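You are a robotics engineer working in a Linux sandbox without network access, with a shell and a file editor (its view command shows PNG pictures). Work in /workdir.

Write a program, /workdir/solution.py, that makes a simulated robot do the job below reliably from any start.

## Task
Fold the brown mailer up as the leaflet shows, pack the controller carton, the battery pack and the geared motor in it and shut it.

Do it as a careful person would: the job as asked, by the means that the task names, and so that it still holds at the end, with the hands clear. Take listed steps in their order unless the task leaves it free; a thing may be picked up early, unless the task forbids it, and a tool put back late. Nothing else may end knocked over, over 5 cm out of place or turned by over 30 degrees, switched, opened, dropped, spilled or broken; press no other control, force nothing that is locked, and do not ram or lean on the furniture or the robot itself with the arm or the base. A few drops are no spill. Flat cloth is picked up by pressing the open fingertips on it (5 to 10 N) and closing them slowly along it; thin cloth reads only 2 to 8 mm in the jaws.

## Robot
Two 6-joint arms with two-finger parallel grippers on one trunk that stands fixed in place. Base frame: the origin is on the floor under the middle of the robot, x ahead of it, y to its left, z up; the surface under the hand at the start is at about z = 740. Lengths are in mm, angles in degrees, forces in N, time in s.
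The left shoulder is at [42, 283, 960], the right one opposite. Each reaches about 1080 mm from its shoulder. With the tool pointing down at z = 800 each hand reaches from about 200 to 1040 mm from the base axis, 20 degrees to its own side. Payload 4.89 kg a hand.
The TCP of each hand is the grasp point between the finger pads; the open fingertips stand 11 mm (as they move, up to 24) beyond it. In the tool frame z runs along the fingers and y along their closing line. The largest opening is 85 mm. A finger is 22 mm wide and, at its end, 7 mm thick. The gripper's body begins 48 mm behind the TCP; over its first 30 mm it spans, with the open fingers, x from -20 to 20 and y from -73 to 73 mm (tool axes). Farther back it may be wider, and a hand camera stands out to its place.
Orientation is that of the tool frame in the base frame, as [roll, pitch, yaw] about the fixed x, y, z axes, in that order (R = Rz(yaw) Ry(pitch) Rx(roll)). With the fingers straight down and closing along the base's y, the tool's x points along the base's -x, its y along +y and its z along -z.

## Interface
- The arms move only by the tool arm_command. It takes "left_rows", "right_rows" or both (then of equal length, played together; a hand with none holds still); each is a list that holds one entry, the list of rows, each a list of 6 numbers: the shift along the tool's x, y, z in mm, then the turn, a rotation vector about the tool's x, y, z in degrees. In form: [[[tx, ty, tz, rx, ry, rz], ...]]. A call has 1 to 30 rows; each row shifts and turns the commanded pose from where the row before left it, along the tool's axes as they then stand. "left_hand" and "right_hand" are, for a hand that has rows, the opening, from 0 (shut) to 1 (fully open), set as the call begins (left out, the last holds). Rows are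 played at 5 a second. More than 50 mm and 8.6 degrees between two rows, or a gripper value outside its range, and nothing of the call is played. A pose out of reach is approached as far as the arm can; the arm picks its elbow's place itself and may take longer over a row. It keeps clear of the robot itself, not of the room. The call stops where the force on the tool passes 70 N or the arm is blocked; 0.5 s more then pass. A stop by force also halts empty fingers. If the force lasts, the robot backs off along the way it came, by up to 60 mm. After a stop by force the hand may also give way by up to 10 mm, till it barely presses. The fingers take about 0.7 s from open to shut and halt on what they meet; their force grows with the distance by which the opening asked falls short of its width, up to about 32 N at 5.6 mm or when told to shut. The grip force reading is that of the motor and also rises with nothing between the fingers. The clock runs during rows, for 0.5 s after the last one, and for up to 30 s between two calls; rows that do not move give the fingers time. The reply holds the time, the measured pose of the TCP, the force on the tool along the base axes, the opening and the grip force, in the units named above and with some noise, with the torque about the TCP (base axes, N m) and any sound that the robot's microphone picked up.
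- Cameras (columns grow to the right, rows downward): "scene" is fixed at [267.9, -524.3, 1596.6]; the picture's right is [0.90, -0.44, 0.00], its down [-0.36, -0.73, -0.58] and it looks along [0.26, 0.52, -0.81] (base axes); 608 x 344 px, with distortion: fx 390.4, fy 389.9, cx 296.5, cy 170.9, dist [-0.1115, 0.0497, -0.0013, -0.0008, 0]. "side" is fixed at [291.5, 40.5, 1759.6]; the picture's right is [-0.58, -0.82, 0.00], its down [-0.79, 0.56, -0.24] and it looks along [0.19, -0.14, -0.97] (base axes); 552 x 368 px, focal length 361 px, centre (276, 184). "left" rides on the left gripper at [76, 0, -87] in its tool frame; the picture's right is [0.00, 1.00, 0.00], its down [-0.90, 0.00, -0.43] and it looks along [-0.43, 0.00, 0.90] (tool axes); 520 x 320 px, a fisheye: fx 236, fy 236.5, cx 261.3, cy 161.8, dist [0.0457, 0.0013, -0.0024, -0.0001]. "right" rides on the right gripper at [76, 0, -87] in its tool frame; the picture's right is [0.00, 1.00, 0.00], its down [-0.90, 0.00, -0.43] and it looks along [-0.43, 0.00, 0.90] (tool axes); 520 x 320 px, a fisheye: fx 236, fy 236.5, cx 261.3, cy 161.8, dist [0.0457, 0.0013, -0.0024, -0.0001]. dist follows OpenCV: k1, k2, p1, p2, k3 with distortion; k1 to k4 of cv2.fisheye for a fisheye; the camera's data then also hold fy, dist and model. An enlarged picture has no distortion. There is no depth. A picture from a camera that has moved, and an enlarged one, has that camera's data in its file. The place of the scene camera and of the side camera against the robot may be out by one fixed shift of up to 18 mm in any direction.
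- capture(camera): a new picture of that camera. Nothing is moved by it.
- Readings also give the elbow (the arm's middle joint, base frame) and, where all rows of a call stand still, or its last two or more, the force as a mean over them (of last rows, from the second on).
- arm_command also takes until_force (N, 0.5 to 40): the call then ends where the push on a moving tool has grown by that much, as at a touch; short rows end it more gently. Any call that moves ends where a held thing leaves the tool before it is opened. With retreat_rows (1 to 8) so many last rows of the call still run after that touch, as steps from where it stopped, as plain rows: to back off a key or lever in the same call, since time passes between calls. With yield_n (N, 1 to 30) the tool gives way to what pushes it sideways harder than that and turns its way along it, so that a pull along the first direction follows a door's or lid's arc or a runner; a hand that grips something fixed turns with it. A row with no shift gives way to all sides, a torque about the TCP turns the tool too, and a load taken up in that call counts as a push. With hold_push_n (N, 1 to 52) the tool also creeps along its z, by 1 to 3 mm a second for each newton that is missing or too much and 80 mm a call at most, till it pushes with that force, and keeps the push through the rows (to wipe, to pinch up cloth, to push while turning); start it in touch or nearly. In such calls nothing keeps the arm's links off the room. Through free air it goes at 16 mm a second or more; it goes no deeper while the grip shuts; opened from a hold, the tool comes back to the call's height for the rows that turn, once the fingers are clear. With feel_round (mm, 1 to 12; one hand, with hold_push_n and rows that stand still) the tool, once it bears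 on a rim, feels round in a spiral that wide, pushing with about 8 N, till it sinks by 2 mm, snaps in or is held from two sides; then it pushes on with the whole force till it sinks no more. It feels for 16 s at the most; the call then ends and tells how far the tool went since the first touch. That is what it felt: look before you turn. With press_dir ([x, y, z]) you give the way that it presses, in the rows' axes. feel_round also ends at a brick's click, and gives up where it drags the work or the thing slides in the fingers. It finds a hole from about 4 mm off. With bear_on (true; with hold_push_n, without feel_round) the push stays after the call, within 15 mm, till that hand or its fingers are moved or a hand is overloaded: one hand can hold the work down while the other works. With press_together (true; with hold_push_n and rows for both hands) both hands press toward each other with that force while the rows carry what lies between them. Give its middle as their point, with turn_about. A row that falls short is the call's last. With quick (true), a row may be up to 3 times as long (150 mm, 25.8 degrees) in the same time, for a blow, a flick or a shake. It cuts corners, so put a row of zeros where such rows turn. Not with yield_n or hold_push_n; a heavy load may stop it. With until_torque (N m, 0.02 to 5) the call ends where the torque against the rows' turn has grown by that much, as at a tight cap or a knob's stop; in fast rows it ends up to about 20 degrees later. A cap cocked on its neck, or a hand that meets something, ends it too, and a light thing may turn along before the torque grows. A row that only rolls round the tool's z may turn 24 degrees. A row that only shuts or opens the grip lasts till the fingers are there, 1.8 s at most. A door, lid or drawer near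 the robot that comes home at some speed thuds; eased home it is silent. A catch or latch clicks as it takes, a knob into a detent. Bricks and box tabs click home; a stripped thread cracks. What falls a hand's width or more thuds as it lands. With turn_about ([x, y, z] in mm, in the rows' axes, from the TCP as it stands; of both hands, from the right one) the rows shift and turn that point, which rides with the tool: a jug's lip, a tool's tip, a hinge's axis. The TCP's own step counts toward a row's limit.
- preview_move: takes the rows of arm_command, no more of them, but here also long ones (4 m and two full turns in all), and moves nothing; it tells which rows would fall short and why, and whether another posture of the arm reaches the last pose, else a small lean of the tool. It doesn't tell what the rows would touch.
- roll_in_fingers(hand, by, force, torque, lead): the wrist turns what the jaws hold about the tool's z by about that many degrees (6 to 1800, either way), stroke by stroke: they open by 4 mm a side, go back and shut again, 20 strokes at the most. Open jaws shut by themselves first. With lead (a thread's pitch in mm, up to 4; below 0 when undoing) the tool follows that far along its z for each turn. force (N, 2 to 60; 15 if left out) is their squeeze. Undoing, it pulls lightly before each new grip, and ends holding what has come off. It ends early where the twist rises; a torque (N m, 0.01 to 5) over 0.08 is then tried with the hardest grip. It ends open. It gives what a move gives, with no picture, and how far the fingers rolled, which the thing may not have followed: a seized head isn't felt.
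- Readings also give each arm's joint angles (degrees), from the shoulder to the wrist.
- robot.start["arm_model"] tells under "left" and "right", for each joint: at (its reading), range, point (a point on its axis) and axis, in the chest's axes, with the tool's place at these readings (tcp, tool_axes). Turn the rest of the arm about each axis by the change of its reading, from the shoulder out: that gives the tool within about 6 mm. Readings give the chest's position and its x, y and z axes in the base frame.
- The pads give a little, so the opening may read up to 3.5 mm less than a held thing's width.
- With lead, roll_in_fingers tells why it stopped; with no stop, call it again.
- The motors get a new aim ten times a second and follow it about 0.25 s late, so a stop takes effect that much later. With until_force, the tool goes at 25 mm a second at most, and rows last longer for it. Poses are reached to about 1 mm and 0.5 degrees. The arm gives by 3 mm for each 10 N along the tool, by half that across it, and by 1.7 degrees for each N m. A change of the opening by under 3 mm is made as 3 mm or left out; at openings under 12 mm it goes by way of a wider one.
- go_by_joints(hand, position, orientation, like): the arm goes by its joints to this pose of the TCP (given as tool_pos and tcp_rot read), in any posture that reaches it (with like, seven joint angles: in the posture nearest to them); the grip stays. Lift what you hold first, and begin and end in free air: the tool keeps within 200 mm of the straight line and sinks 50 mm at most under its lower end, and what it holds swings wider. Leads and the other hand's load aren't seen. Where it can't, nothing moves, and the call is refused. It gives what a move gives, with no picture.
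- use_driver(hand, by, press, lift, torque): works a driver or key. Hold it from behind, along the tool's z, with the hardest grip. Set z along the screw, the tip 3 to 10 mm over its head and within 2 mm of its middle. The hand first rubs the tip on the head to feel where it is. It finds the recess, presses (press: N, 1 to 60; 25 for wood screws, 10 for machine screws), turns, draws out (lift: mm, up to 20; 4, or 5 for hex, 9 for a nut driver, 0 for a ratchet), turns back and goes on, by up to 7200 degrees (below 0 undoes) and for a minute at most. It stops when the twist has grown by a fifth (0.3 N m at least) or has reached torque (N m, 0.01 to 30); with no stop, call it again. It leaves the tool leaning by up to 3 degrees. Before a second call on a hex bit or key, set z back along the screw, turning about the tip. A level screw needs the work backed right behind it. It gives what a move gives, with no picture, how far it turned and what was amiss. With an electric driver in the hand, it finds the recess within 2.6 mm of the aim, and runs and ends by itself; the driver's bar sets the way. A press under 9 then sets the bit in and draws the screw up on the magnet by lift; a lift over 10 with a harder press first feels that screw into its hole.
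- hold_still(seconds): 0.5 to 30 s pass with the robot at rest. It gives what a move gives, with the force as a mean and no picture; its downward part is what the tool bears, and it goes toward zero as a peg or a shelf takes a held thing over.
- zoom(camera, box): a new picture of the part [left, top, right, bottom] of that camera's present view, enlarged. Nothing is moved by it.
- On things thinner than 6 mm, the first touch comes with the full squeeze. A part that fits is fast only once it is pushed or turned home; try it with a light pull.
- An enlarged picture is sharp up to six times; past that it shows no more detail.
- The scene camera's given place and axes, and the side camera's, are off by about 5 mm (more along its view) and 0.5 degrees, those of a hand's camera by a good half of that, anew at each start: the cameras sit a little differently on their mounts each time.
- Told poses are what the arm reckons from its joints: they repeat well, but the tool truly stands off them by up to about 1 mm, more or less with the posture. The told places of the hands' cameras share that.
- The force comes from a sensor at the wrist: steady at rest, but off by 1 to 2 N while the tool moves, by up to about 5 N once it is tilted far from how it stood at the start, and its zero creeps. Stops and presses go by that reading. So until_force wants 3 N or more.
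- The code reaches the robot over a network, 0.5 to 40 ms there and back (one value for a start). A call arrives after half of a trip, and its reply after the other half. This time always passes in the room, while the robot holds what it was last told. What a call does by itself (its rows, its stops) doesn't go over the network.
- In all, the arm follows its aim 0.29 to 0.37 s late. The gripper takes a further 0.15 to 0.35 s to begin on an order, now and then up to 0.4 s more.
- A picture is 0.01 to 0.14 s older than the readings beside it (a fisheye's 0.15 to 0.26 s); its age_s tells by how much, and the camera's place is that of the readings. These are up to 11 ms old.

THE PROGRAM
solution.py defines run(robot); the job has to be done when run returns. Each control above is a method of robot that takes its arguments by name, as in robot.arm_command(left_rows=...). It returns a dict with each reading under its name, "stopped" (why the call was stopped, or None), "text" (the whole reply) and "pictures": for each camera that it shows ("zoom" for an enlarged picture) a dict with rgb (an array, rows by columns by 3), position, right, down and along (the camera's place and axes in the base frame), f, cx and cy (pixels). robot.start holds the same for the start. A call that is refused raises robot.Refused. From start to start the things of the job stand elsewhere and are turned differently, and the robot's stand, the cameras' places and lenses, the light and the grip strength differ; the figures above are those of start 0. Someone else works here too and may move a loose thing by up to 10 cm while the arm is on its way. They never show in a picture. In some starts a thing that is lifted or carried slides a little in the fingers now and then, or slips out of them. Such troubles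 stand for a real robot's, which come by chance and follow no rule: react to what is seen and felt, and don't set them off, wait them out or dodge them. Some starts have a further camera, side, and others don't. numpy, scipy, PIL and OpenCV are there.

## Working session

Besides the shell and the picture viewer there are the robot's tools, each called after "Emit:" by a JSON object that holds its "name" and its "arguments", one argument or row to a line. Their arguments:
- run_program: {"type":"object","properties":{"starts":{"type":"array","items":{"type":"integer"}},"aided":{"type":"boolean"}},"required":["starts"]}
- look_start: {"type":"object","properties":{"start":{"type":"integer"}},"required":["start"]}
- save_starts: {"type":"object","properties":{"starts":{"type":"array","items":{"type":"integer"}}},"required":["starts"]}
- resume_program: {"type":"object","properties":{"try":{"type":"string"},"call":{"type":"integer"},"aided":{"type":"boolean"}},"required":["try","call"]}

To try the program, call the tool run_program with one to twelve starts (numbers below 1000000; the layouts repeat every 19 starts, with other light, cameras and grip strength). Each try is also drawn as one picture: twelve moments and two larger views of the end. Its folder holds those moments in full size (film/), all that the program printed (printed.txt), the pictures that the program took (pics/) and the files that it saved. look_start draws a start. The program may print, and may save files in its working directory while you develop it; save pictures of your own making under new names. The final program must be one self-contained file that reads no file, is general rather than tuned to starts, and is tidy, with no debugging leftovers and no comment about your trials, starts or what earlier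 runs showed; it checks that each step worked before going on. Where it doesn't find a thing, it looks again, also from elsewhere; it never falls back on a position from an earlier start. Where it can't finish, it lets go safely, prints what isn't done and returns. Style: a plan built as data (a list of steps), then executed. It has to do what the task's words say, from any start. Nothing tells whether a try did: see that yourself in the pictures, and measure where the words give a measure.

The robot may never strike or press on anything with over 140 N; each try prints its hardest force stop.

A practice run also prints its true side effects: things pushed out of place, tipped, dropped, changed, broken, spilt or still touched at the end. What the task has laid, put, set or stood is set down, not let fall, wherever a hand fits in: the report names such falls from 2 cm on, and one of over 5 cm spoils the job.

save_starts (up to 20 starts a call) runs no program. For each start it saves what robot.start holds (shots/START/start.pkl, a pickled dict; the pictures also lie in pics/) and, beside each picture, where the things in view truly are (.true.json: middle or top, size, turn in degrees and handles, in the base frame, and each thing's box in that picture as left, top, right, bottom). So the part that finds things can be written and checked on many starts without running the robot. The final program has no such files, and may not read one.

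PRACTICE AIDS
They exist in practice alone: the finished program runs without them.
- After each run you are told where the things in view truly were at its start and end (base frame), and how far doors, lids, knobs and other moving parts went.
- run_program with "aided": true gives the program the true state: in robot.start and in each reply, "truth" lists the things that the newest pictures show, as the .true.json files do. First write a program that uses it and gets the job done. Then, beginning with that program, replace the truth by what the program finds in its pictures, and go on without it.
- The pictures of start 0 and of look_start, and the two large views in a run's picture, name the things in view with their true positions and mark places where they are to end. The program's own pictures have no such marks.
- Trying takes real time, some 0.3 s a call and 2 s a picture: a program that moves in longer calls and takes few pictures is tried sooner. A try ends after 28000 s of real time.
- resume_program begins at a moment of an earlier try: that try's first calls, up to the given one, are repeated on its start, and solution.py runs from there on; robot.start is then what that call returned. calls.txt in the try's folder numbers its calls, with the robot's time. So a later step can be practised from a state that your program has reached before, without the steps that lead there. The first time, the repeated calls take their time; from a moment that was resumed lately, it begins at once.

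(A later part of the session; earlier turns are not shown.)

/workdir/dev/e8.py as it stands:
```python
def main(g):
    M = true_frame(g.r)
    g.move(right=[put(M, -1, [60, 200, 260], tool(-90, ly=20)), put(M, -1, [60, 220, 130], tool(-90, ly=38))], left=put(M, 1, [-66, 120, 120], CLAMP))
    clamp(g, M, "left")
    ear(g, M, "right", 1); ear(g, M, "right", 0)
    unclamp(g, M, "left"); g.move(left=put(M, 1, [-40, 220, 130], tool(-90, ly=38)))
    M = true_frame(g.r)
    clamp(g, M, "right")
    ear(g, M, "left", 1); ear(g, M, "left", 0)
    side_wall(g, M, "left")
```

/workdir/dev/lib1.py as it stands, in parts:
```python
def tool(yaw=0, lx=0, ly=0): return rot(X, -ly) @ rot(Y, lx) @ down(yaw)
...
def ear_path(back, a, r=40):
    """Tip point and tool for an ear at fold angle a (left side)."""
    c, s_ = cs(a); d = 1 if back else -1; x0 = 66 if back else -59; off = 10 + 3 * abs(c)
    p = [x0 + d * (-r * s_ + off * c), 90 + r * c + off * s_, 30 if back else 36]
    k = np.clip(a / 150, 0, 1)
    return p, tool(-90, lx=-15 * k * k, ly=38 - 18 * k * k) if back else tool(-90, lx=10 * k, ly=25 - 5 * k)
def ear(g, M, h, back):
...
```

```bash
cd /workdir/dev; cat geo.py; echo -----; cat t1.py; echo ----; cat sheet.py; echo ---; cat ortho.py
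```

```text
from lib0 import *
def mirror(half): return half + [(x, -y) for x, y in half[::-1]]
EAR = [(62, 90), (121, 90), (121, 112), (118, 127), (107, 145), (62, 145)]
WING = [(127, 82), (132, 101), (143, 118), (158, 131), (175, 137), (217, 137), (233, 90), (233, 82)]
PANELS = {"base": (None, None, None, mirror([(-59, 93.2), (59, 93.2)])),
  "fw": ("base", (-59, 0), (-1, 0), mirror([(-59, 90), (-123.5, 90), (-123.5, 11), (-118, 9), (-113, 3)])),
  "bw": ("base", (59, 0), (1, 0), mirror([(59, 90), (124, 90)])),
  "l": ("bw", (124, 0), (1, 0), mirror([(124, 82), (238.6, 82)])),
  "tf": ("l", (238.6, 0), (1, 0), mirror([(238.6, 77), (275, 77), (286, 74), (294, 66), (296.6, 55)]))}
for n, s in (("l", 1), ("r", -1)):
    f = lambda poly, sx=1: [(sx * x, s * y) for x, y in poly]
    PANELS[n + "fe"] = ("fw", (0, s * 90), (0, s), f(EAR, -1))
    PANELS[n + "be"] = ("bw", (0, s * 90), (0, s), f(EAR))
    PANELS[n + "lw"] = ("l", (0, s * 82), (0, s), f(WING))
    PANELS[n + "ow"] = ("base", (0, s * 93.2), (0, s), f([(-59, 93.2), (59, 93.2), (59, 158.3), (-59, 158.3)]))
    PANELS[n + "wt"] = (n + "ow", (0, s * 158.3), (0, s), f([(-59, 158.3), (59, 158.3), (59, 165), (-59, 165)]))
    PANELS[n + "iw"] = (n + "wt", (0, s * 165), (0, s), f([(-56, 165), (56, 165), (54, 227.5), (-54, 227.5)]))
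def frames(a):
    F = {}
    for n, (par, p, d, poly) in PANELS.items():
        if par is None: F[n] = np.eye(4); continue
        R = rot(np.cross([*d, 0], Z), a.get(n, 0)); p = np.array([*p, 1.4])
        F[n] = F[par] @ pose(p - R @ p, R)
    return F
def poly3(n, F): 
    P = np.array([(x, y, 1.4, 1) for x, y in PANELS[n][3]]); return (P @ F[n].T)[:, :3]
_S = {}
def samples(n):
    if n not in _S:
        P = np.array(PANELS[n][3], np.float32); lo, hi = P.min(0), P.max(0); o = []
        for x in np.arange(lo[0], hi[0], 4):
            for y in np.arange(lo[1], hi[1], 4):
                if cv2.pointPolygonTest(P, (float(x), float(y)), False) >= 0: o.append((x, y))
        for A, B in zip(P, np.roll(P, -1, 0)):
            k = int(np.linalg.norm(B - A) / 2) + 1
            o += [tuple(A + (B - A) * i / k) for i in range(k)]
        _S[n] = np.array([(x, y, 1.4, 1) for x, y in o])
    return _S[n]
def gboxes(w):
    t = tip_len(w); B = []
    def box(n, x0, x1, y0, y1, z0, z1): B.append((n, np.array([min(x0, x1), min(y0, y1), min(z0, z1)]), np.array([max(x0, x1), max(y0, y1), max(z0, z1)])))
    for s in (1, -1):
        h = w / 2
        box("tip", -11, 11, s * h, s * (h + 7), t - 6, t); box("fing", -11, 11, s * h, s * (h + 12), t - 37, t - 6)
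        for k in range(5):
            z1 = t - 37 - k * 9; yo = h + 30 + (max(63, h + 38) - h - 30) * k / 4
            yi = h + (8 - h) * k / 4 if h > 8 else h + (8 - h) * k / 4
            box("link", -14 if k < 2 else -20, 14 if k < 2 else 20, s * yi, s * yo, z1 - 9, z1)
    box("palm", -20, 20, -45, 45, -100, -46); box("knuck", -20, 20, -66, 66, -80, -52)
    box("body", -36, 36, -36, 36, -200, -98); box("cam", 62, 100, -20, 20, -115, -80); box("brk", 30, 62, -20, 20, -118, -95)
    box("aux", -57, -32, -19, 19, -120, -82); box("wrist", -45, 45, -45, 45, -290, -150)
    return B
def sdf(P, lo, hi):
    q = np.abs(P - (lo + hi) / 2) - (hi - lo) / 2
def corners(lo, hi): return np.array([[(lo, hi)[i][0], (lo, hi)[j][1], (lo, hi)[k][2], 1] for i in (0, 1) for j in (0, 1) for k in (0, 1)])
def clear(T, w, a, lim=6):
    F = frames(a); Ti = inv(T); out = []
    for n in PANELS:
        P = (samples(n) @ (Ti @ F[n]).T)[:, :3]; best = {}
        for b, lo, hi in gboxes(w): best[b] = min(best.get(b, 1e9), sdf(P, lo, hi).min() - 1.4)
        out += [f"{n}/{b}:{d:.0f}" for b, d in best.items() if d < lim]
    z = min(((corners(lo, hi) @ T.T)[:, 2].min(), b) for b, lo, hi in gboxes(w))
    if z[0] < lim: out.append(f"table/{z[1]}:{z[0]:.0f}")
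    return " ".join(out)
def between(T1, w1, T2, w2):
    best = (1e9,)
    for b1, lo, hi in gboxes(w1):
        g = np.stack(np.meshgrid(*[np.linspace(l, h, max(2, int((h - l) / 8))) for l, h in zip(lo, hi)]), -1).reshape(-1, 3)
        P = (np.c_[g, np.ones(len(g))] @ (inv(T2) @ T1).T)[:, :3]
        for b2, l2, h2 in gboxes(w2): best = min(best, (round(sdf(P, l2, h2).min()), b1, b2))
    return best
def draw(a, tools, az=-30, el=25, size=(420, 340), sc=.8, c=(20, 0, 90)):
    V = rot(X, -(90 - el)) @ rot(Z, 90 - az); F = frames(a); faces = []
    for n in PANELS: faces.append((poly3(n, F), (90, 150, 200)))
    for (T, w), col in zip(tools, ((200, 120, 90), (110, 190, 110))):
        for b, lo, hi in gboxes(w):
            C = (corners(lo, hi) @ T.T)[:, :3]
            for q in ((0, 1, 3, 2), (4, 5, 7, 6), (0, 1, 5, 4), (2, 3, 7, 6), (0, 2, 6, 4), (1, 3, 7, 5)): faces.append((C[list(q)], col))
    W, H = size; im = np.full((H, W, 3), 255, np.uint8); zb = np.full((H, W), -1e9); gx, gy = np.meshgrid(np.arange(W), np.arange(H))
    for P, col in faces:
        Q = (P - c) @ V.T * sc; uv = np.c_[Q[:, 0] + W / 2, H / 2 - Q[:, 1]]
        m = np.zeros((H, W), np.uint8); cv2.fillPoly(m, [np.int32(uv)], 1); cv2.polylines(m, [np.int32(uv)], True, 2)
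        k = np.linalg.lstsq(np.c_[uv, np.ones(len(uv))], Q[:, 2], rcond=None)[0]; z = np.clip(k[0] * gx + k[1] * gy + k[2], Q[:, 2].min(), Q[:, 2].max())
        s = (m > 0) & (z > zb - .3); sh = .55 + .45 / math.sqrt(1 + k[0] ** 2 + k[1] ** 2)
        im[s] = np.array(col) * sh; im[s & (m == 2)] = 30; zb[s] = z[s]
    return im
-----
from geo import *
exec(open('lib1.py').read())
M=np.eye(4); TC=clamp_pose(M,-1,9)
for back in (1,0):
  for a in (-20,0,30,60,90,120,150):
    p,R=ear_path(back,a); T=put(M,1,p,R)
    print(back,a,clear(T,0,{'fw':90,'bw':75,'l':12,'lbe' if back else 'lfe':max(a,0), **({} if back else {'lbe':85})}),between(T,0,TC,3)[0])
L = lambda p, tilt, w: put(M, 1, [0, *p], tool(0, ly=tilt), (0, w / 2, tip_len(w)))
for t,ps in ((50,54),(26,86),(0,112)):
    T=L((95.2,48),t,55); print(clear(T,55,dict(fw=90,bw=80,l=12,lbe=90,lfe=90,low=90,lwt=ps/2,liw=ps/2),10),between(T,55,TC,3))
----
import sys,glob
from PIL import Image, ImageDraw
# sheet.py run cols scale pattern...
run=sys.argv[1]
d=sorted(glob.glob('/workdir/runs/*'))[-1] if run=='last' else glob.glob(f'/workdir/runs/{int(run):03d}_*')[0]
cols=int(sys.argv[2]); sc=float(sys.argv[3])
fs=[]
for p in sys.argv[4:]: fs+=sorted(glob.glob(f'{d}/{p}.png'))
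fs=[f for f in fs if '/000_' not in f or '000' in ' '.join(sys.argv[4:])]
ims=[Image.open(f).convert('RGB') for f in fs]
ims=[im.resize((int(im.width*sc),int(im.height*sc)),Image.LANCZOS) for im in ims]
w=max(i.width for i in ims); h=max(i.height for i in ims)
W=Image.new('RGB',(w*cols,h*((len(ims)+cols-1)//cols)))
for i,(f,im) in enumerate(zip(fs,ims)):
    ImageDraw.Draw(im).text((4,4),f.split('/')[-1],fill=(255,255,0)); W.paste(im,((i%cols)*w,(i//cols)*h))
W.save('/workdir/pics/sheet.png'); print(d,len(ims),W.size)
---
import numpy as np, cv2, json
def load(path):
    d=json.load(open(path+'.json')); d={k:(np.array(v) if isinstance(v,list) else v) for k,v in d.items()}
    d['rgb']=cv2.imread(path+'.png')[:,:,::-1].copy(); return d
def project(c,P):
    d=np.asarray(P,float)-c['position']; x,y,z=d@c['right'],d@c['down'],d@c['along']
    m=c.get('model'); 
    if m=='fisheye':
        r=np.hypot(x,y); th=np.arctan2(r,z); k=c['dist']; t2=th*th
        s=th*(1+t2*(k[0]+t2*(k[1]+t2*(k[2]+t2*k[3]))))/np.maximum(r,1e-9); x,y=x*s,y*s
    else:
        x,y=x/z,y/z
        if m=='radial':
            k1,k2,p1,p2,k3=c['dist']; r2=x*x+y*y; s=1+r2*(k1+r2*(k2+r2*k3))
            x,y=x*s+2*p1*x*y+p2*(r2+2*x*x), y*s+p1*(r2+2*y*y)+2*p2*x*y
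    return np.stack([c['f']*x+c['cx'],c.get('fy',c['f'])*y+c['cy']],-1)
```

```bash
cd /workdir; ls runs | tail -8; ls runs/022_start15 runs/022_start15/film | head -50; tail -30 runs/022_start15/printed.txt; tail -8 runs/022_start15/calls.txt; ls pics
```

```text
016_start15
017_start15
018_start15
019_start34
019_start6
020_start6
021_start15
022_start15
runs/022_start15:
calls.txt
film
film.png
pics
printed.txt
solution.py

runs/022_start15/film:
00_0s.png
01_7s.png
02_12s.png
03_33s.png
04_39s.png
05_45s.png
06_50s.png
07_58s.png
08_63s.png
09_75s.png
10_80s.png
11_81s.png
12 lift r=59.6 e=-0.4 f=11 r(-90,28,55) e[-3  0  3] F[-13  -2  14] w0 | fw=56 @4,-0,1,0 t0
22 held r(-24,28,32) e[-1  0  1] F[-4 -1  4] w0 | fw=137 lfe=-5 rfe=-5 @4,-0,1,0 t0
24 off | fw=79 @6,-0,2,0 t0
36 clamp l(-60,29,9) e[-1 -1  0] F[-1  0  0] w3 | fw=90 @-1,1,2,0 t0
39 drag l(-57,29,9) e[ 2 -1 10] F[ 2  2 21] w3 | fw=89 @2,-0,2,0 t0
45 lift r=54.3 e=0.5 f=12 r(268,29,49) e[ 3 -1  3] F[8 0 4] w0 | fw=91 tf=56 @-4,0,2,0 t0
46 flicked l(-61,28,8) e[-2 -2  9] F[-8  1 22] w3 | fw=90 tf=24 @-2,0,2,0 t0
52 scoop r(234,29,19) e[ 4 -1  3] F[7 0 5] w66 | fw=90 tf=62 @-2,0,2,0 t0
54 pinch r(238,30,3) e[-1  0  2] F[-4  0  4] w3 | fw=90 tf=89 @-1,0,2,0 t0
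63 flap l(-15,145,2) e[ 0 -1 10] F[-4  2 27] w52 | fw=79 tf=90 @1,-1,2,0 t0
65 (30, 25) r(182,28,128) e[ 1 -2  0] F[ 4 -1  0] w3 | bw=27 fw=79 l=28 tf=35 @1,-1,2,0 t0
66 (90, 25) r(10,29,171) e[-1 -1  0] F[1 0 3] w3 | bw=88 fw=79 l=28 tf=-26 @1,-1,2,0 t0
68 (120, 22, 24) r(-65,29,129) e[-1 -1  1] F[3 1 1] w3 | bw=119 fw=79 l=24 tf=-29 @1,-1,2,0 t0
69 (139, 17, 35) r(-94,29,92) e[ 1 -1  1] F[ 3 -1  1] w3 | bw=136 fw=79 l=23 tf=-33 @1,-1,2,0 t0
75 held r(-94,29,92) e[ 1 -1  1] F[ 3 -1  0] w3 l(-15,145,2) e[ 0 -1 10] F[-4  1 26] w52 | bw=136 fw=79 l=23 tf=-33 @1,-1,2,0 t0
77 back r(84,28,181) e[ 0 -2  1] F[ 1 -2  4] w3 | bw=72 fw=79 l=16 tf=2 @1,-1,2,0 t0
   stopped: stopped in row 2 (left hand): the held thing left the tool; 
81 free | bw=73 fw=79 l=12 tf=3 @1,2,1,0 t0
35 66.4 s arm_command
36 67.9 s arm_command
37 69.1 s arm_command
38 74.7 s hold_still
39 77.1 s arm_command
40 79.4 s arm_command
41 80.3 s arm_command
42 81.1 s arm_command
blank.png
geo.png
leaf.png
ortho.png
sheet.png
side_a.png
side_b.png
```

View /workdir/start0/pics/000_scene.png

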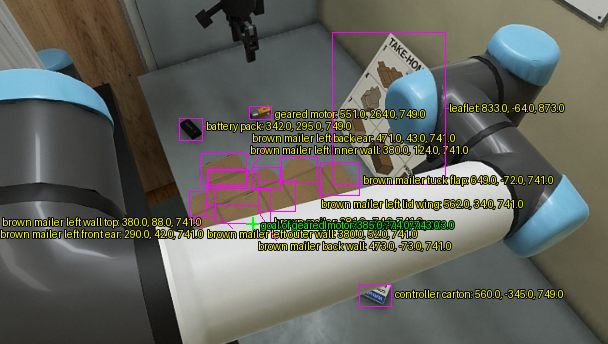

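View /workdir/pics/leaf.png

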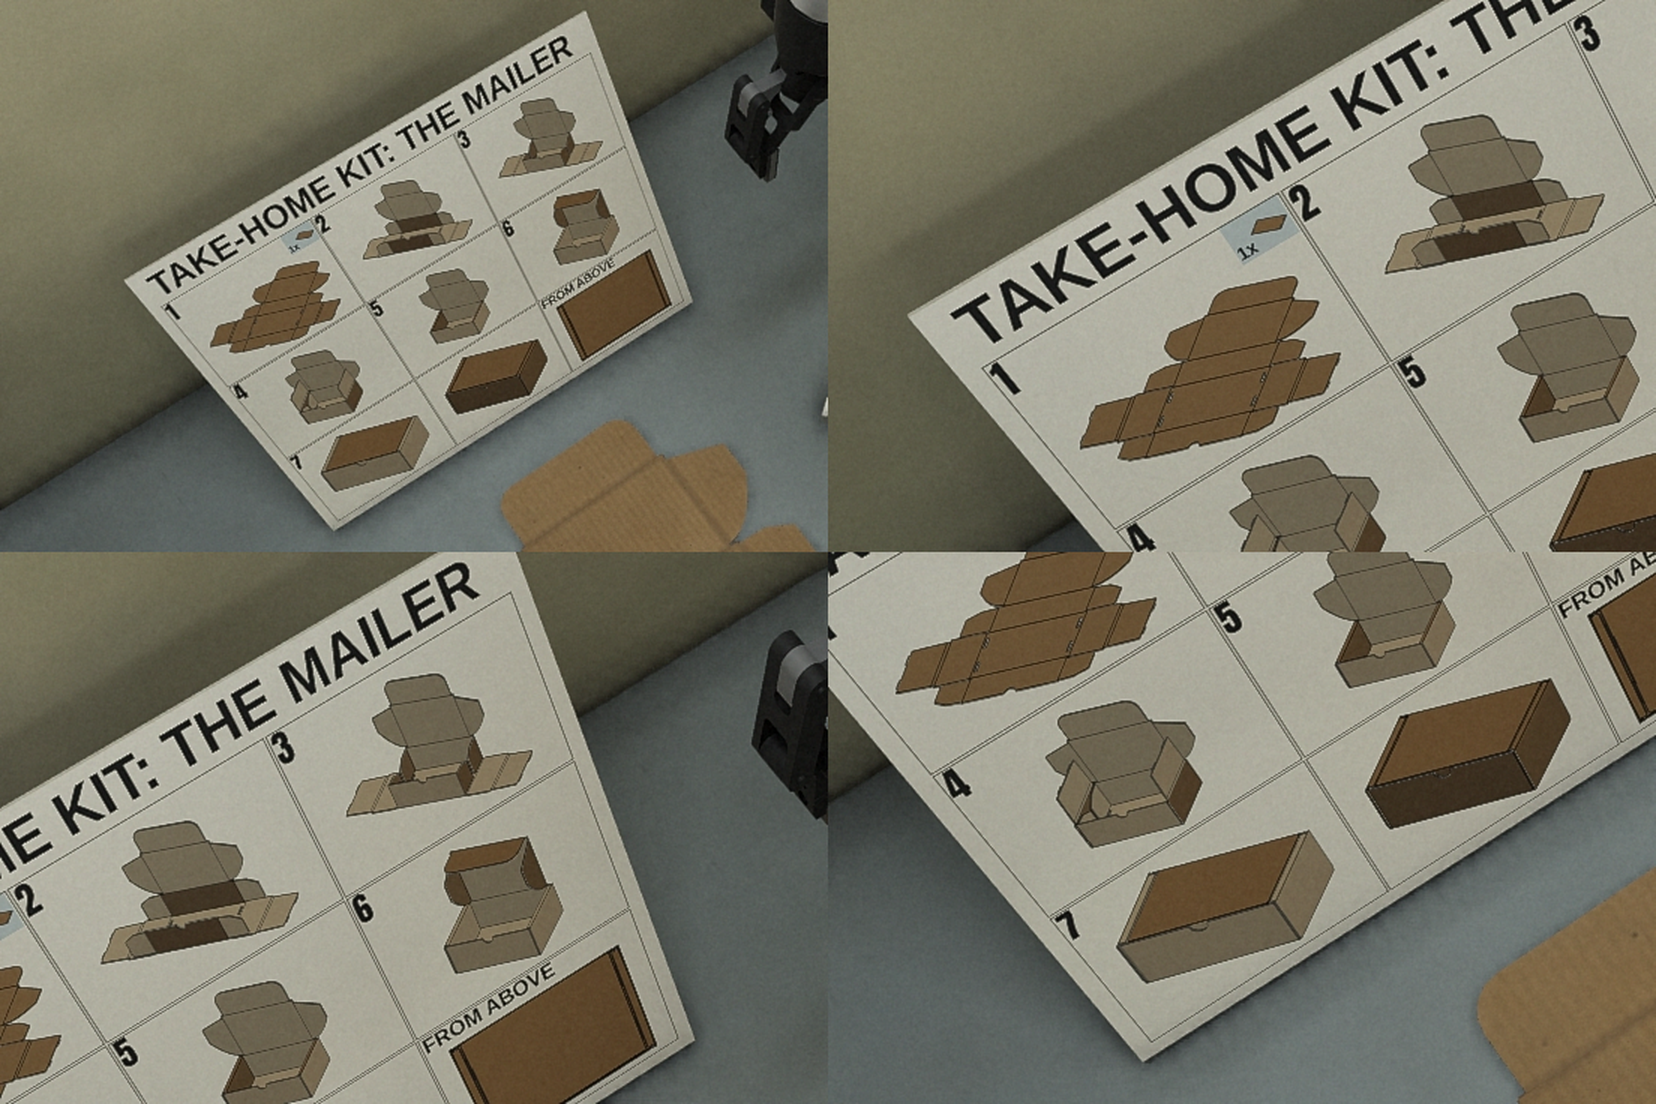

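View /workdir/runs/022_start15/film.png

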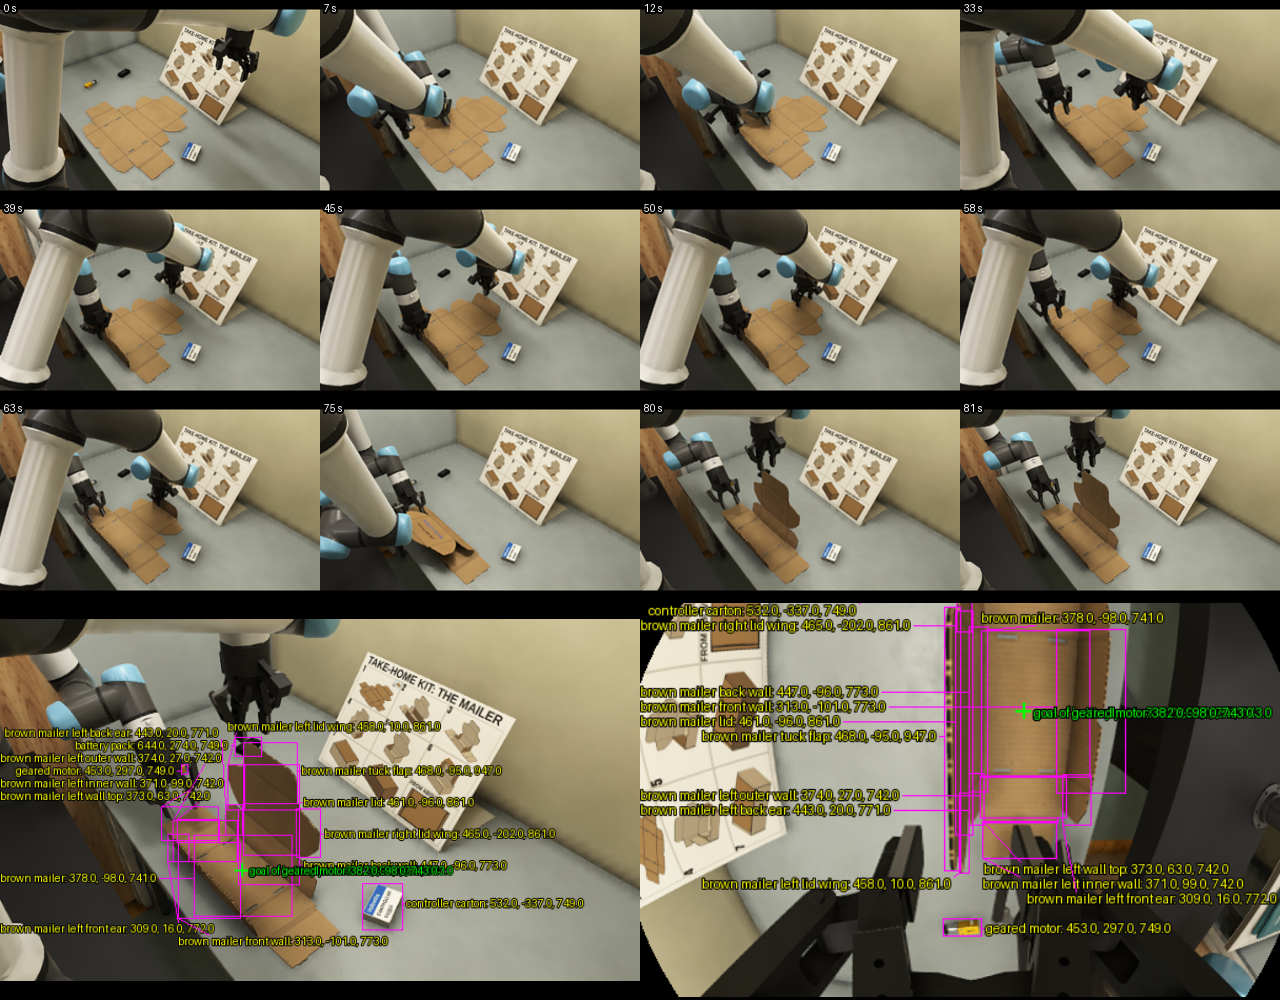

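```bash
cd /workdir/dev; python - <<'E'
import re
s=open('lib1.py').read()
s=s.replace("return p, tool(-90, lx=-15 * k * k, ly=38 - 18 * k * k) if back else tool(-90, lx=10 * k, ly=25 - 5 * k)","return p, tool(-90, lx=-18 * k, ly=40 - 4 * k) if back else tool(-90, lx=10 * k, ly=25 - 5 * k)")
s=s.replace("x0 = 66 if back else -59; off = 10 + 3 * abs(c)","x0 = 68 if back else -59; off = 10 + 3 * abs(c)")
open('lib1.py','w').write(s)
E
python t1.py; cat lib0.py lib1.py e8.py > ../solution.py
```

```text
1 -20  182
1 0 lbe/tip:3 lbe/fing:-5 182
1 30 lbe/tip:1 lbe/fing:-2 172
1 60 lbe/tip:-1 lbe/fing:-0 155
1 90 lbe/tip:-0 lbe/fing:2 llw/link:1 llw/knuck:0 132
1 120 lfe/knuck:5 lbe/tip:1 lbe/fing:3 llw/link:6 llw/knuck:4 108
1 150 lbe/tip:2 lbe/fing:3 llw/link:2 llw/knuck:0 88
0 -20  132
0 0 lfe/tip:5 lfe/fing:-0 138
0 30 lfe/tip:1 lfe/fing:-2 137
0 60 lfe/tip:-1 lfe/fing:-1 125
0 90 lfe/tip:-1 lfe/fing:1 104
0 120 lfe/tip:-0 lfe/fing:-1 lbe/link:2 84
0 150 lfe/tip:1 lfe/fing:-1 63
lfe/tip:4 lfe/fing:8 lbe/tip:4 lbe/fing:8 low/tip:1 low/fing:5 liw/tip:-3 liw/fing:1 (77, 'fing', 'aux')
lfe/tip:4 lfe/fing:6 lbe/tip:4 lbe/fing:7 llw/aux:8 low/tip:1 low/fing:3 lwt/fing:9 liw/tip:-3 liw/fing:2 (54, 'link', 'aux')
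l/aux:8 tf/aux:8 lfe/tip:4 lfe/fing:4 lbe/tip:4 lbe/fing:4 llw/aux:8 low/tip:1 low/fing:1 lwt/fing:1 liw/tip:-3 liw/fing:2 (24, 'knuck', 'aux')
```

```bash
cd /workdir/dev; python - <<'E'
s=open('lib1.py').read()
s=s.replace("tool(-90, lx=-18 * k, ly=40 - 4 * k) if back","tool(-90 + 80 * k, lx=-10 * k, ly=38 - 14 * k) if back")
open('lib1.py','w').write(s)
E
python t1.py | head -7; cat lib0.py lib1.py e8.py > ../solution.py
```

```text
1 -20 llw/aux:5 180
1 0 lbe/tip:3 lbe/fing:-5 180
1 30 lbe/tip:3 lbe/fing:-1 160
1 60 lbe/tip:1 lbe/fing:-1 130
1 90 lbe/tip:-2 lbe/fing:-1 98
1 120 lbe/tip:-1 lbe/fing:0 76
1 150 lbe/tip:-0 lbe/fing:1 llw/aux:1 56
```

Emit:
{"name": "resume_program", "arguments": {
  "try": "runs/022_start15",
  "call": 42,
  "aided": true
}}

```text
start 15: the program ran to its end; ended at 178 s after 43 calls; force stops 0; side effects: kit mailer front is still touched; kit mailer right front ear is still touched; picture: runs/023_start15/film.png
truly, at the start (base frame, mm): brown mailer middle [401.0, -99.0, 741.0], turned -88.0 degrees; controller carton middle [532.0, -337.0, 749.0], turned 23.0 degrees; brown mailer inside top [405.0, -98.0, 743.0], turned -88.0 degrees; battery pack middle [644.0, 274.0, 749.0], turned 14.0 degrees; geared motor middle [453.0, 297.0, 749.0], turned 12.0 degrees; brown mailer right lid wing middle [587.0, -198.0, 741.0], turned to 0.0 degrees (shut 90.0, open 0.0); leaflet middle [833.0, -112.0, 873.0], turned -94.0 degrees; brown mailer right back ear middle [496.0, -211.0, 741.0], turned to 0.0 degrees (shut 90.0, open 0.0); brown mailer tuck flap middle [669.0, -89.0, 741.0], turned to -0.0 degrees (shut 90.0, open 0.0); brown mailer lid middle [583.0, -92.0, 741.0], turned to -0.0 degrees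 (shut 90.0, open 0.0); brown mailer right inner wall middle [409.0, -296.0, 741.0], turned to 0.0 degrees (shut 90.0, open 0.0); brown mailer right wall top middle [408.0, -260.0, 741.0], turned to 0.0 degrees (shut 90.0, open 0.0); brown mailer right outer wall middle [406.0, -224.0, 741.0], turned to -0.0 degrees (shut 90.0, open 0.0); brown mailer back wall middle [493.0, -95.0, 741.0], turned to -0.0 degrees (shut 90.0, open 0.0); brown mailer left lid wing middle [579.0, 14.0, 741.0], turned to 0.0 degrees (shut 90.0, open 0.0); brown mailer left back ear middle [487.0, 21.0, 741.0], turned to 0.0 degrees (shut 90.0, open 0.0)
truly, at the end (base frame, mm): brown mailer middle [380.0, -95.0, 742.0], turned -87.0 degrees; controller carton middle [532.0, -337.0, 749.0], turned 23.0 degrees; brown mailer inside top [384.0, -95.0, 743.0], turned -87.0 degrees; battery pack middle [644.0, 274.0, 749.0], turned 14.0 degrees; geared motor middle [453.0, 297.0, 749.0], turned 12.0 degrees; brown mailer right front ear middle [326.0, -214.0, 773.0], turned to -0.9 degrees (shut 90.0, open 0.0); brown mailer left inner wall middle [374.0, 18.0, 819.0], turned to 62.0 degrees (shut 90.0, open 0.0); brown mailer left wall top middle [373.0, 41.0, 794.0], turned to 27.2 degrees (shut 90.0, open 0.0); brown mailer right outer wall middle [386.0, -221.0, 742.0], turned to 0.5 degrees (shut 90.0, open 0.0); brown mailer left front ear middle [342.0, -5.0, 773.0], turned to 86.1 degrees (shut 90.0, open 0.0); brown mailer left lid wing middle [464.0, 14.0, 859.0], turned to 21.7 degrees (shut 90.0, open 0.0); brown mailer left back ear middle [424.0, 7.0, 780.0], turned to 68.1 degrees (shut 90.0, open 0.0); brown mailer left outer wall middle [374.0, 20.0, 766.0], turned to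 49.7 degrees (shut 90.0, open 0.0); brown mailer front wall middle [320.0, -98.0, 774.0], turned to 89.3 degrees (shut 90.0, open 0.0); brown mailer right wall top middle [388.0, -256.0, 743.0], turned to 1.2 degrees (shut 90.0, open 0.0); brown mailer right back ear middle [433.0, -190.0, 781.0], turned to 72.3 degrees (shut 90.0, open 0.0)
truly, parts that move: brown mailer right lid wing turns from 90 (shut) to 0 (open) degrees: 0 at the start, 0 to 60.9 on the way, 28.2 at the end; brown mailer right back ear turns from 90 (shut) to 0 (open) degrees: 0 at the start, -1.4 to 126.9 on the way, 72.3 at the end; brown mailer tuck flap turns from 90 (shut) to 0 (open) degrees: -0 at the start, -32.7 to 89.9 on the way, 2.8 at the end; brown mailer lid turns from 90 (shut) to 0 (open) degrees: -0 at the start, -0.1 to 28.4 on the way, 12.4 at the end; brown mailer right inner wall turns from 90 (shut) to 0 (open) degrees: 0 at the start, 0 to 5 on the way, 1.3 at the end; brown mailer right wall top turns from 90 (shut) to 0 (open) degrees: 0 at the start, 0 to 5.8 on the way, 1.2 at the end; brown mailer right outer wall turns from 90 (shut) to 0 (open) degrees: -0 at the start, -0 to 2.4 on the way, 0.5 at the end; brown mailer back wall turns from 90 (shut) to 0 (open) degrees: -0 at the start, -0.1 to 135.5 on the way, 65.6 at the end
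=73 rlw=28 @4,2,2,2 t0
113 ear held r(-29,-109,65) e[ -1 -48  29] F[0 0 0] w0 | bw=77 fw=90 rbe=72 rlw=28 @4,1,2,2 t0
116 ear free | bw=77 fw=90 l=13 @4,1,2,2 t0
127 clamp r(-60,-93,39) e[ -1 -48  40] F[-4 -4 33] w3 | bw=74 fw=91 rbe=72 rlw=28 @-2,-1,2,0 t0
139 ear held l(38,63,30) e[0 1 0] F[-1  4 -1] w0 | bw=90 fw=90 lbe=114 llw=43 rbe=72 rfe=11 row=2 @15,-13,5,-10 t2
142 ear free | fw=90 lbe=65 llw=22 rbe=72 rfe=2 rlw=28 @3,-3,2,-2 t0
151 ear held l(-28,62,36) e[0 0 0] F[ 0  1 -1] w0 | bw=77 fw=90 lbe=65 lfe=148 llw=22 rbe=72 @-0,-1,2,0 t0
154 ear free | fw=90 lfe=85 llw=22 rbe=72 rlw=28 @-0,-1,2,0 t0
159 rolled r(-60,-96,50) e[ -1 -47  29] F[-1  0 -1] w3 | bw=76 fw=90 rbe=72 riw=5 rlw=28 row=2 rwt=6 @-1,1,36,0 t13
160 under l(0,213,25) e[0 1 1] F[-1  5  0] w40 | fw=86 lbe=65 liw=12 low=10 lwt=12 rbe=72 rlw=28 row=2 @-2,-3,19,0 t7
162 down l(-0,209,32) e[0 1 0] F[-1  2 -2] w40 r(-59,-92,37) e[  0 -47  37] F[-4 -1 22] w3 | fw=90 lbe=65 lfe=85 liw=7 low=27 lwt=8 rbe=72 @-0,-2,2,0 t0
164 60 l(-0,149,84) e[0 0 1] F[-1  2 -3] w55 | fw=90 lbe=78 lfe=88 liw=6 llw=22 low=67 lwt=7 rbe=72 @-0,-2,2,0 t0
165 90 l(0,76,68) e[0 1 1] F[ 0  4 -1] w55 | fw=90 lbe=95 lfe=90 liw=14 llw=22 low=90 lwt=39 rbe=72 @-0,-2,2,0 t0
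166 26 l(0,69,59) e[0 0 2] F[1 3 2] w56 | fw=90 lbe=99 lfe=90 liw=29 llw=22 low=90 lwt=55 rbe=72 @-0,-2,2,0 t0
168 2 l(0,67,47) e[0 0 2] F[1 1 3] w57 | bw=65 fw=90 lbe=95 lfe=90 liw=71 llw=22 low=90 lwt=39 @-0,-2,1,0 t0
170 44 l(0,71,41) e[ 0 -2  7] F[-2 -2 15] w52 | bw=65 fw=90 lbe=89 lfe=90 liw=101 low=89 lwt=25 rbe=72 @-0,-2,1,0 t0
170 30 l(1,71,40) e[ 1 -9 13] F[ -5 -20  25] w52 | bw=65 fw=90 lbe=89 lfe=90 liw=104 low=89 lwt=22 rbe=72 @-0,-1,1,0 t0
   stopped: stopped in row 2 (left hand): the held thing left the tool; 
172 18 l(1,74,42) e[0 0 0] F[-2  1  6] w50 | bw=65 fw=89 lbe=89 lfe=90 liw=104 llw=22 low=89 lwt=22 @1,1,1,0 t0
174 pinch l(1,79,34) e[  1 -10   9] F[ -1 -27  20] w57 | bw=66 fw=88 lbe=89 lfe=90 liw=106 low=89 lwt=21 rbe=72 @3,9,2,1 t0
[76.0, -409.9, 1385.1]
left joints allow a turn about the tool's z of: [210.0, -130.0]
chest position: [-0.2, -0.1, 959.9]
chest axes: [[1.0, 0.0, 0.0001], [0.0, 1.0, 0.0001], [-0.0001, -0.0001, 1.0]]
177 open l(0,74,40) e[  0 -16  15] F[-1  2  3] w52 | bw=66 fw=89 lbe=89 lfe=90 liw=106 llw=22 low=89 lwt=20 @1,2,1,1 t0
   stopped: stopped in row 3 (left hand): the held thing left the tool; 
178 free r(-58,-89,37) e[0 0 0] F[0 0 0] w3 | fw=89 lbe=68 lfe=86 liw=62 llw=22 low=50 lwt=27 rbe=72 @1,2,2,1 t0
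```

```bash
cd /workdir; head -8 runs/023_start15/printed.txt; sed -n 42,52p runs/023_start15/calls.txt
```

```text
90 clamp l(-58,45,9) e[ 1  0 10] F[-5  5 25] w3 | bw=72 fw=90 @1,-0,2,0 t0
101 ear held r(36,-62,31) e[-1 -1  1] F[-1 -7 -2] w0 | bw=80 fw=90 l=15 rbe=127 rlw=61 @8,7,2,5 t1
104 ear free | bw=78 fw=90 rbe=73 rlw=28 @4,2,2,2 t0
113 ear held r(-29,-109,65) e[ -1 -48  29] F[0 0 0] w0 | bw=77 fw=90 rbe=72 rlw=28 @4,1,2,2 t0
116 ear free | bw=77 fw=90 l=13 @4,1,2,2 t0
127 clamp r(-60,-93,39) e[ -1 -48  40] F[-4 -4 33] w3 | bw=74 fw=91 rbe=72 rlw=28 @-2,-1,2,0 t0
139 ear held l(38,63,30) e[0 1 0] F[-1  4 -1] w0 | bw=90 fw=90 lbe=114 llw=43 rbe=72 rfe=11 row=2 @15,-13,5,-10 t2
142 ear free | fw=90 lbe=65 llw=22 rbe=72 rfe=2 rlw=28 @3,-3,2,-2 t0
42 81.1 s arm_command
43 83.8 s arm_command
44 85.4 s arm_command
45 87.2 s arm_command
46 89.1 s arm_command
47 90.3 s arm_command
48 92.0 s arm_command
49 96.4 s arm_command
50 101.0 s hold_still
51 104.0 s arm_command
52 106.0 s arm_command
```

View /workdir/runs/023_start15/film.png

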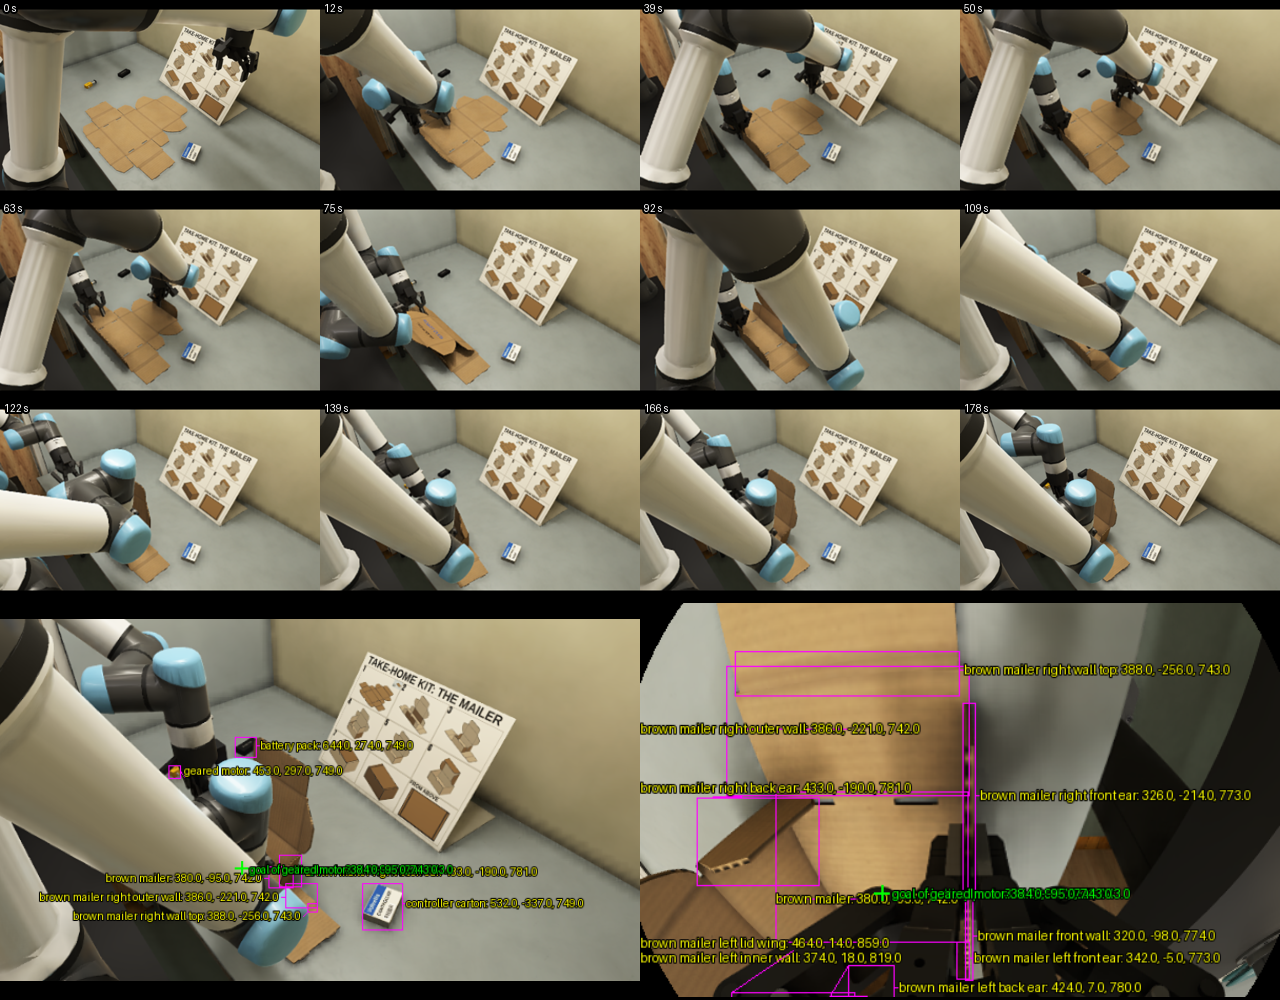

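```bash
cd /workdir/runs; grep -l "fw=1[45]" */printed.txt; for f in $(grep -l "fw=1[45]" */printed.txt | head -3); do echo $f; grep -E "fw=1[2-9]" $f | cut -c1-260 | head -12; done
```

```text
007_start15/printed.txt
010_start15/printed.txt
007_start15/printed.txt
20 r p[-119.6   24.    19. ] e[-3.7 -1.  -0.7] F[-9.4  0.1 -0.9] fw=15  
010_start15/printed.txt
150 r p[-21.8  24.8  32.4] e[-3.7 -0.2  5.7] F[-11.4  -0.8  15.1] fw=141 lfe=-6 liw=1 lwt=-1 rfe=-6  box [414.0, -99.0, 741.0] -88.0 tilt 0
165 r p[-17.   25.   29.2] e[-4.  0. 14.] F[-16.4  -3.5  36. ] fw=145 lfe=-11 liw=1 lwt=-1 rfe=-11  box [417.0, -98.0, 741.0] -87.0 tilt 0
178 r p[-14.7  25.3  27.4] e[0. 0. 0.] F[-4.  -1.1 11.8] fw=146 lfe=-20 rfe=-20  box [421.0, -98.0, 741.0] -86.0 tilt 0
held r p[-11.6  25.5  17.3] e[1.4 0.5 2.1] F[ 2.   1.  13.1] fw=158 lfe=-62 rfe=-62  box [426.0, -97.0, 741.0] -85.0 tilt 0
```

```bash
cd /workdir/runs; cut -c1-220 010_start15/printed.txt | tail -22; grep -n "def main" -A32 010_start15/solution.py | cut -c1-220
```

```text
l p[ -1.3 175.9  -5.2] e[-1.3 -1.4  7.5] F[-2.9  2.1 45.7]
150 r p[-21.8  24.8  32.4] e[-3.7 -0.2  5.7] F[-11.4  -0.8  15.1] fw=141 lfe=-6 liw=1 lwt=-1 rfe=-6  box [414.0, -99.0, 741.0] -88.0 tilt 0
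off r p[-100.9   24.6   40.3] e[-0.9 -0.4  0.3] F[ 0.8 -0.   0.1] fw=74 liw=1 lwt=-1  box [414.0, -99.0, 742.0] -88.0 tilt 0
165 r p[-17.   25.   29.2] e[-4.  0. 14.] F[-16.4  -3.5  36. ] fw=145 lfe=-11 liw=1 lwt=-1 rfe=-11  box [417.0, -98.0, 741.0] -87.0 tilt 0
off r p[-101.4   24.8   40.5] e[-1.4 -0.2  0.5] F[ 0.7 -0.1  0. ] fw=79 lfe=-5 liw=1 lwt=-1 rfe=-5  box [417.0, -98.0, 742.0] -87.0 tilt 0
   stopped: stopped in row 11 (right hand): the force on the tool passed its limit at 71 N (the readin
178 r p[-14.7  25.3  27.4] e[0. 0. 0.] F[-4.  -1.1 11.8] fw=146 lfe=-20 rfe=-20  box [421.0, -98.0, 741.0] -86.0 tilt 0
off r p[-101.6   24.7   35.9] e[-1.6 -0.3 -4.1] F[1.3 0.3 0. ] fw=83 lfe=-8 rfe=-8  box [421.0, -98.0, 742.0] -86.0 tilt 0
held r p[-11.6  25.5  17.3] e[1.4 0.5 2.1] F[ 2.   1.  13.1] fw=158 lfe=-62 rfe=-62  box [426.0, -97.0, 741.0] -85.0 tilt 0
off r p[-101.5   24.8   36.6] e[-1.5 -0.2 -3.4] F[ 1.   0.1 -0.1] fw=93 lfe=-30 rfe=-30  box [426.0, -97.0, 742.0] -85.0 tilt 0
60 r p[-59.1  25.2  37.7] e[-0.8  0.2 -3.4] F[3.6 1.1 0.8] fw=47 lfe=-11 liw=2 low=-3 lwt=2 rfe=-17  box [419.0, -98.0, 747.0] -87.0 tilt 1
off r p[-19.7  24.9  41.7] e[-1.7 -0.1 -3.3] F[-0.1  0.1 -0.5] fw=74 lfe=-22 rfe=-20  box [419.0, -98.0, 742.0] -87.0 tilt 0
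30 r p[-76.6  24.7  21.6] e[-1.3 -0.3 -3.5] F[2.  0.3 1.2] fw=25 lfe=-2 rfe=-2  box [414.0, -99.0, 742.0] -88.0 tilt 0
off r p[-19.4  24.6  40.9] e[-1.4 -0.4 -4.1] F[-0.1  0.2 -0.3] fw=56 lfe=-7 rfe=-7  box [414.0, -99.0, 742.0] -88.0 tilt 0
5 r p[-82.9  24.5   3.2] e[-1.2 -0.5 -3.5] F[0.7 0.5 1.9]   box [414.0, -99.0, 742.0] -88.0 tilt 0
off r p[-20.   24.9  41.8] e[-2.  -0.1 -3.2] F[-0.2  0.1 -0.2] fw=31 lfe=-3 rfe=-3  box [414.0, -99.0, 742.0] -88.0 tilt 0
```

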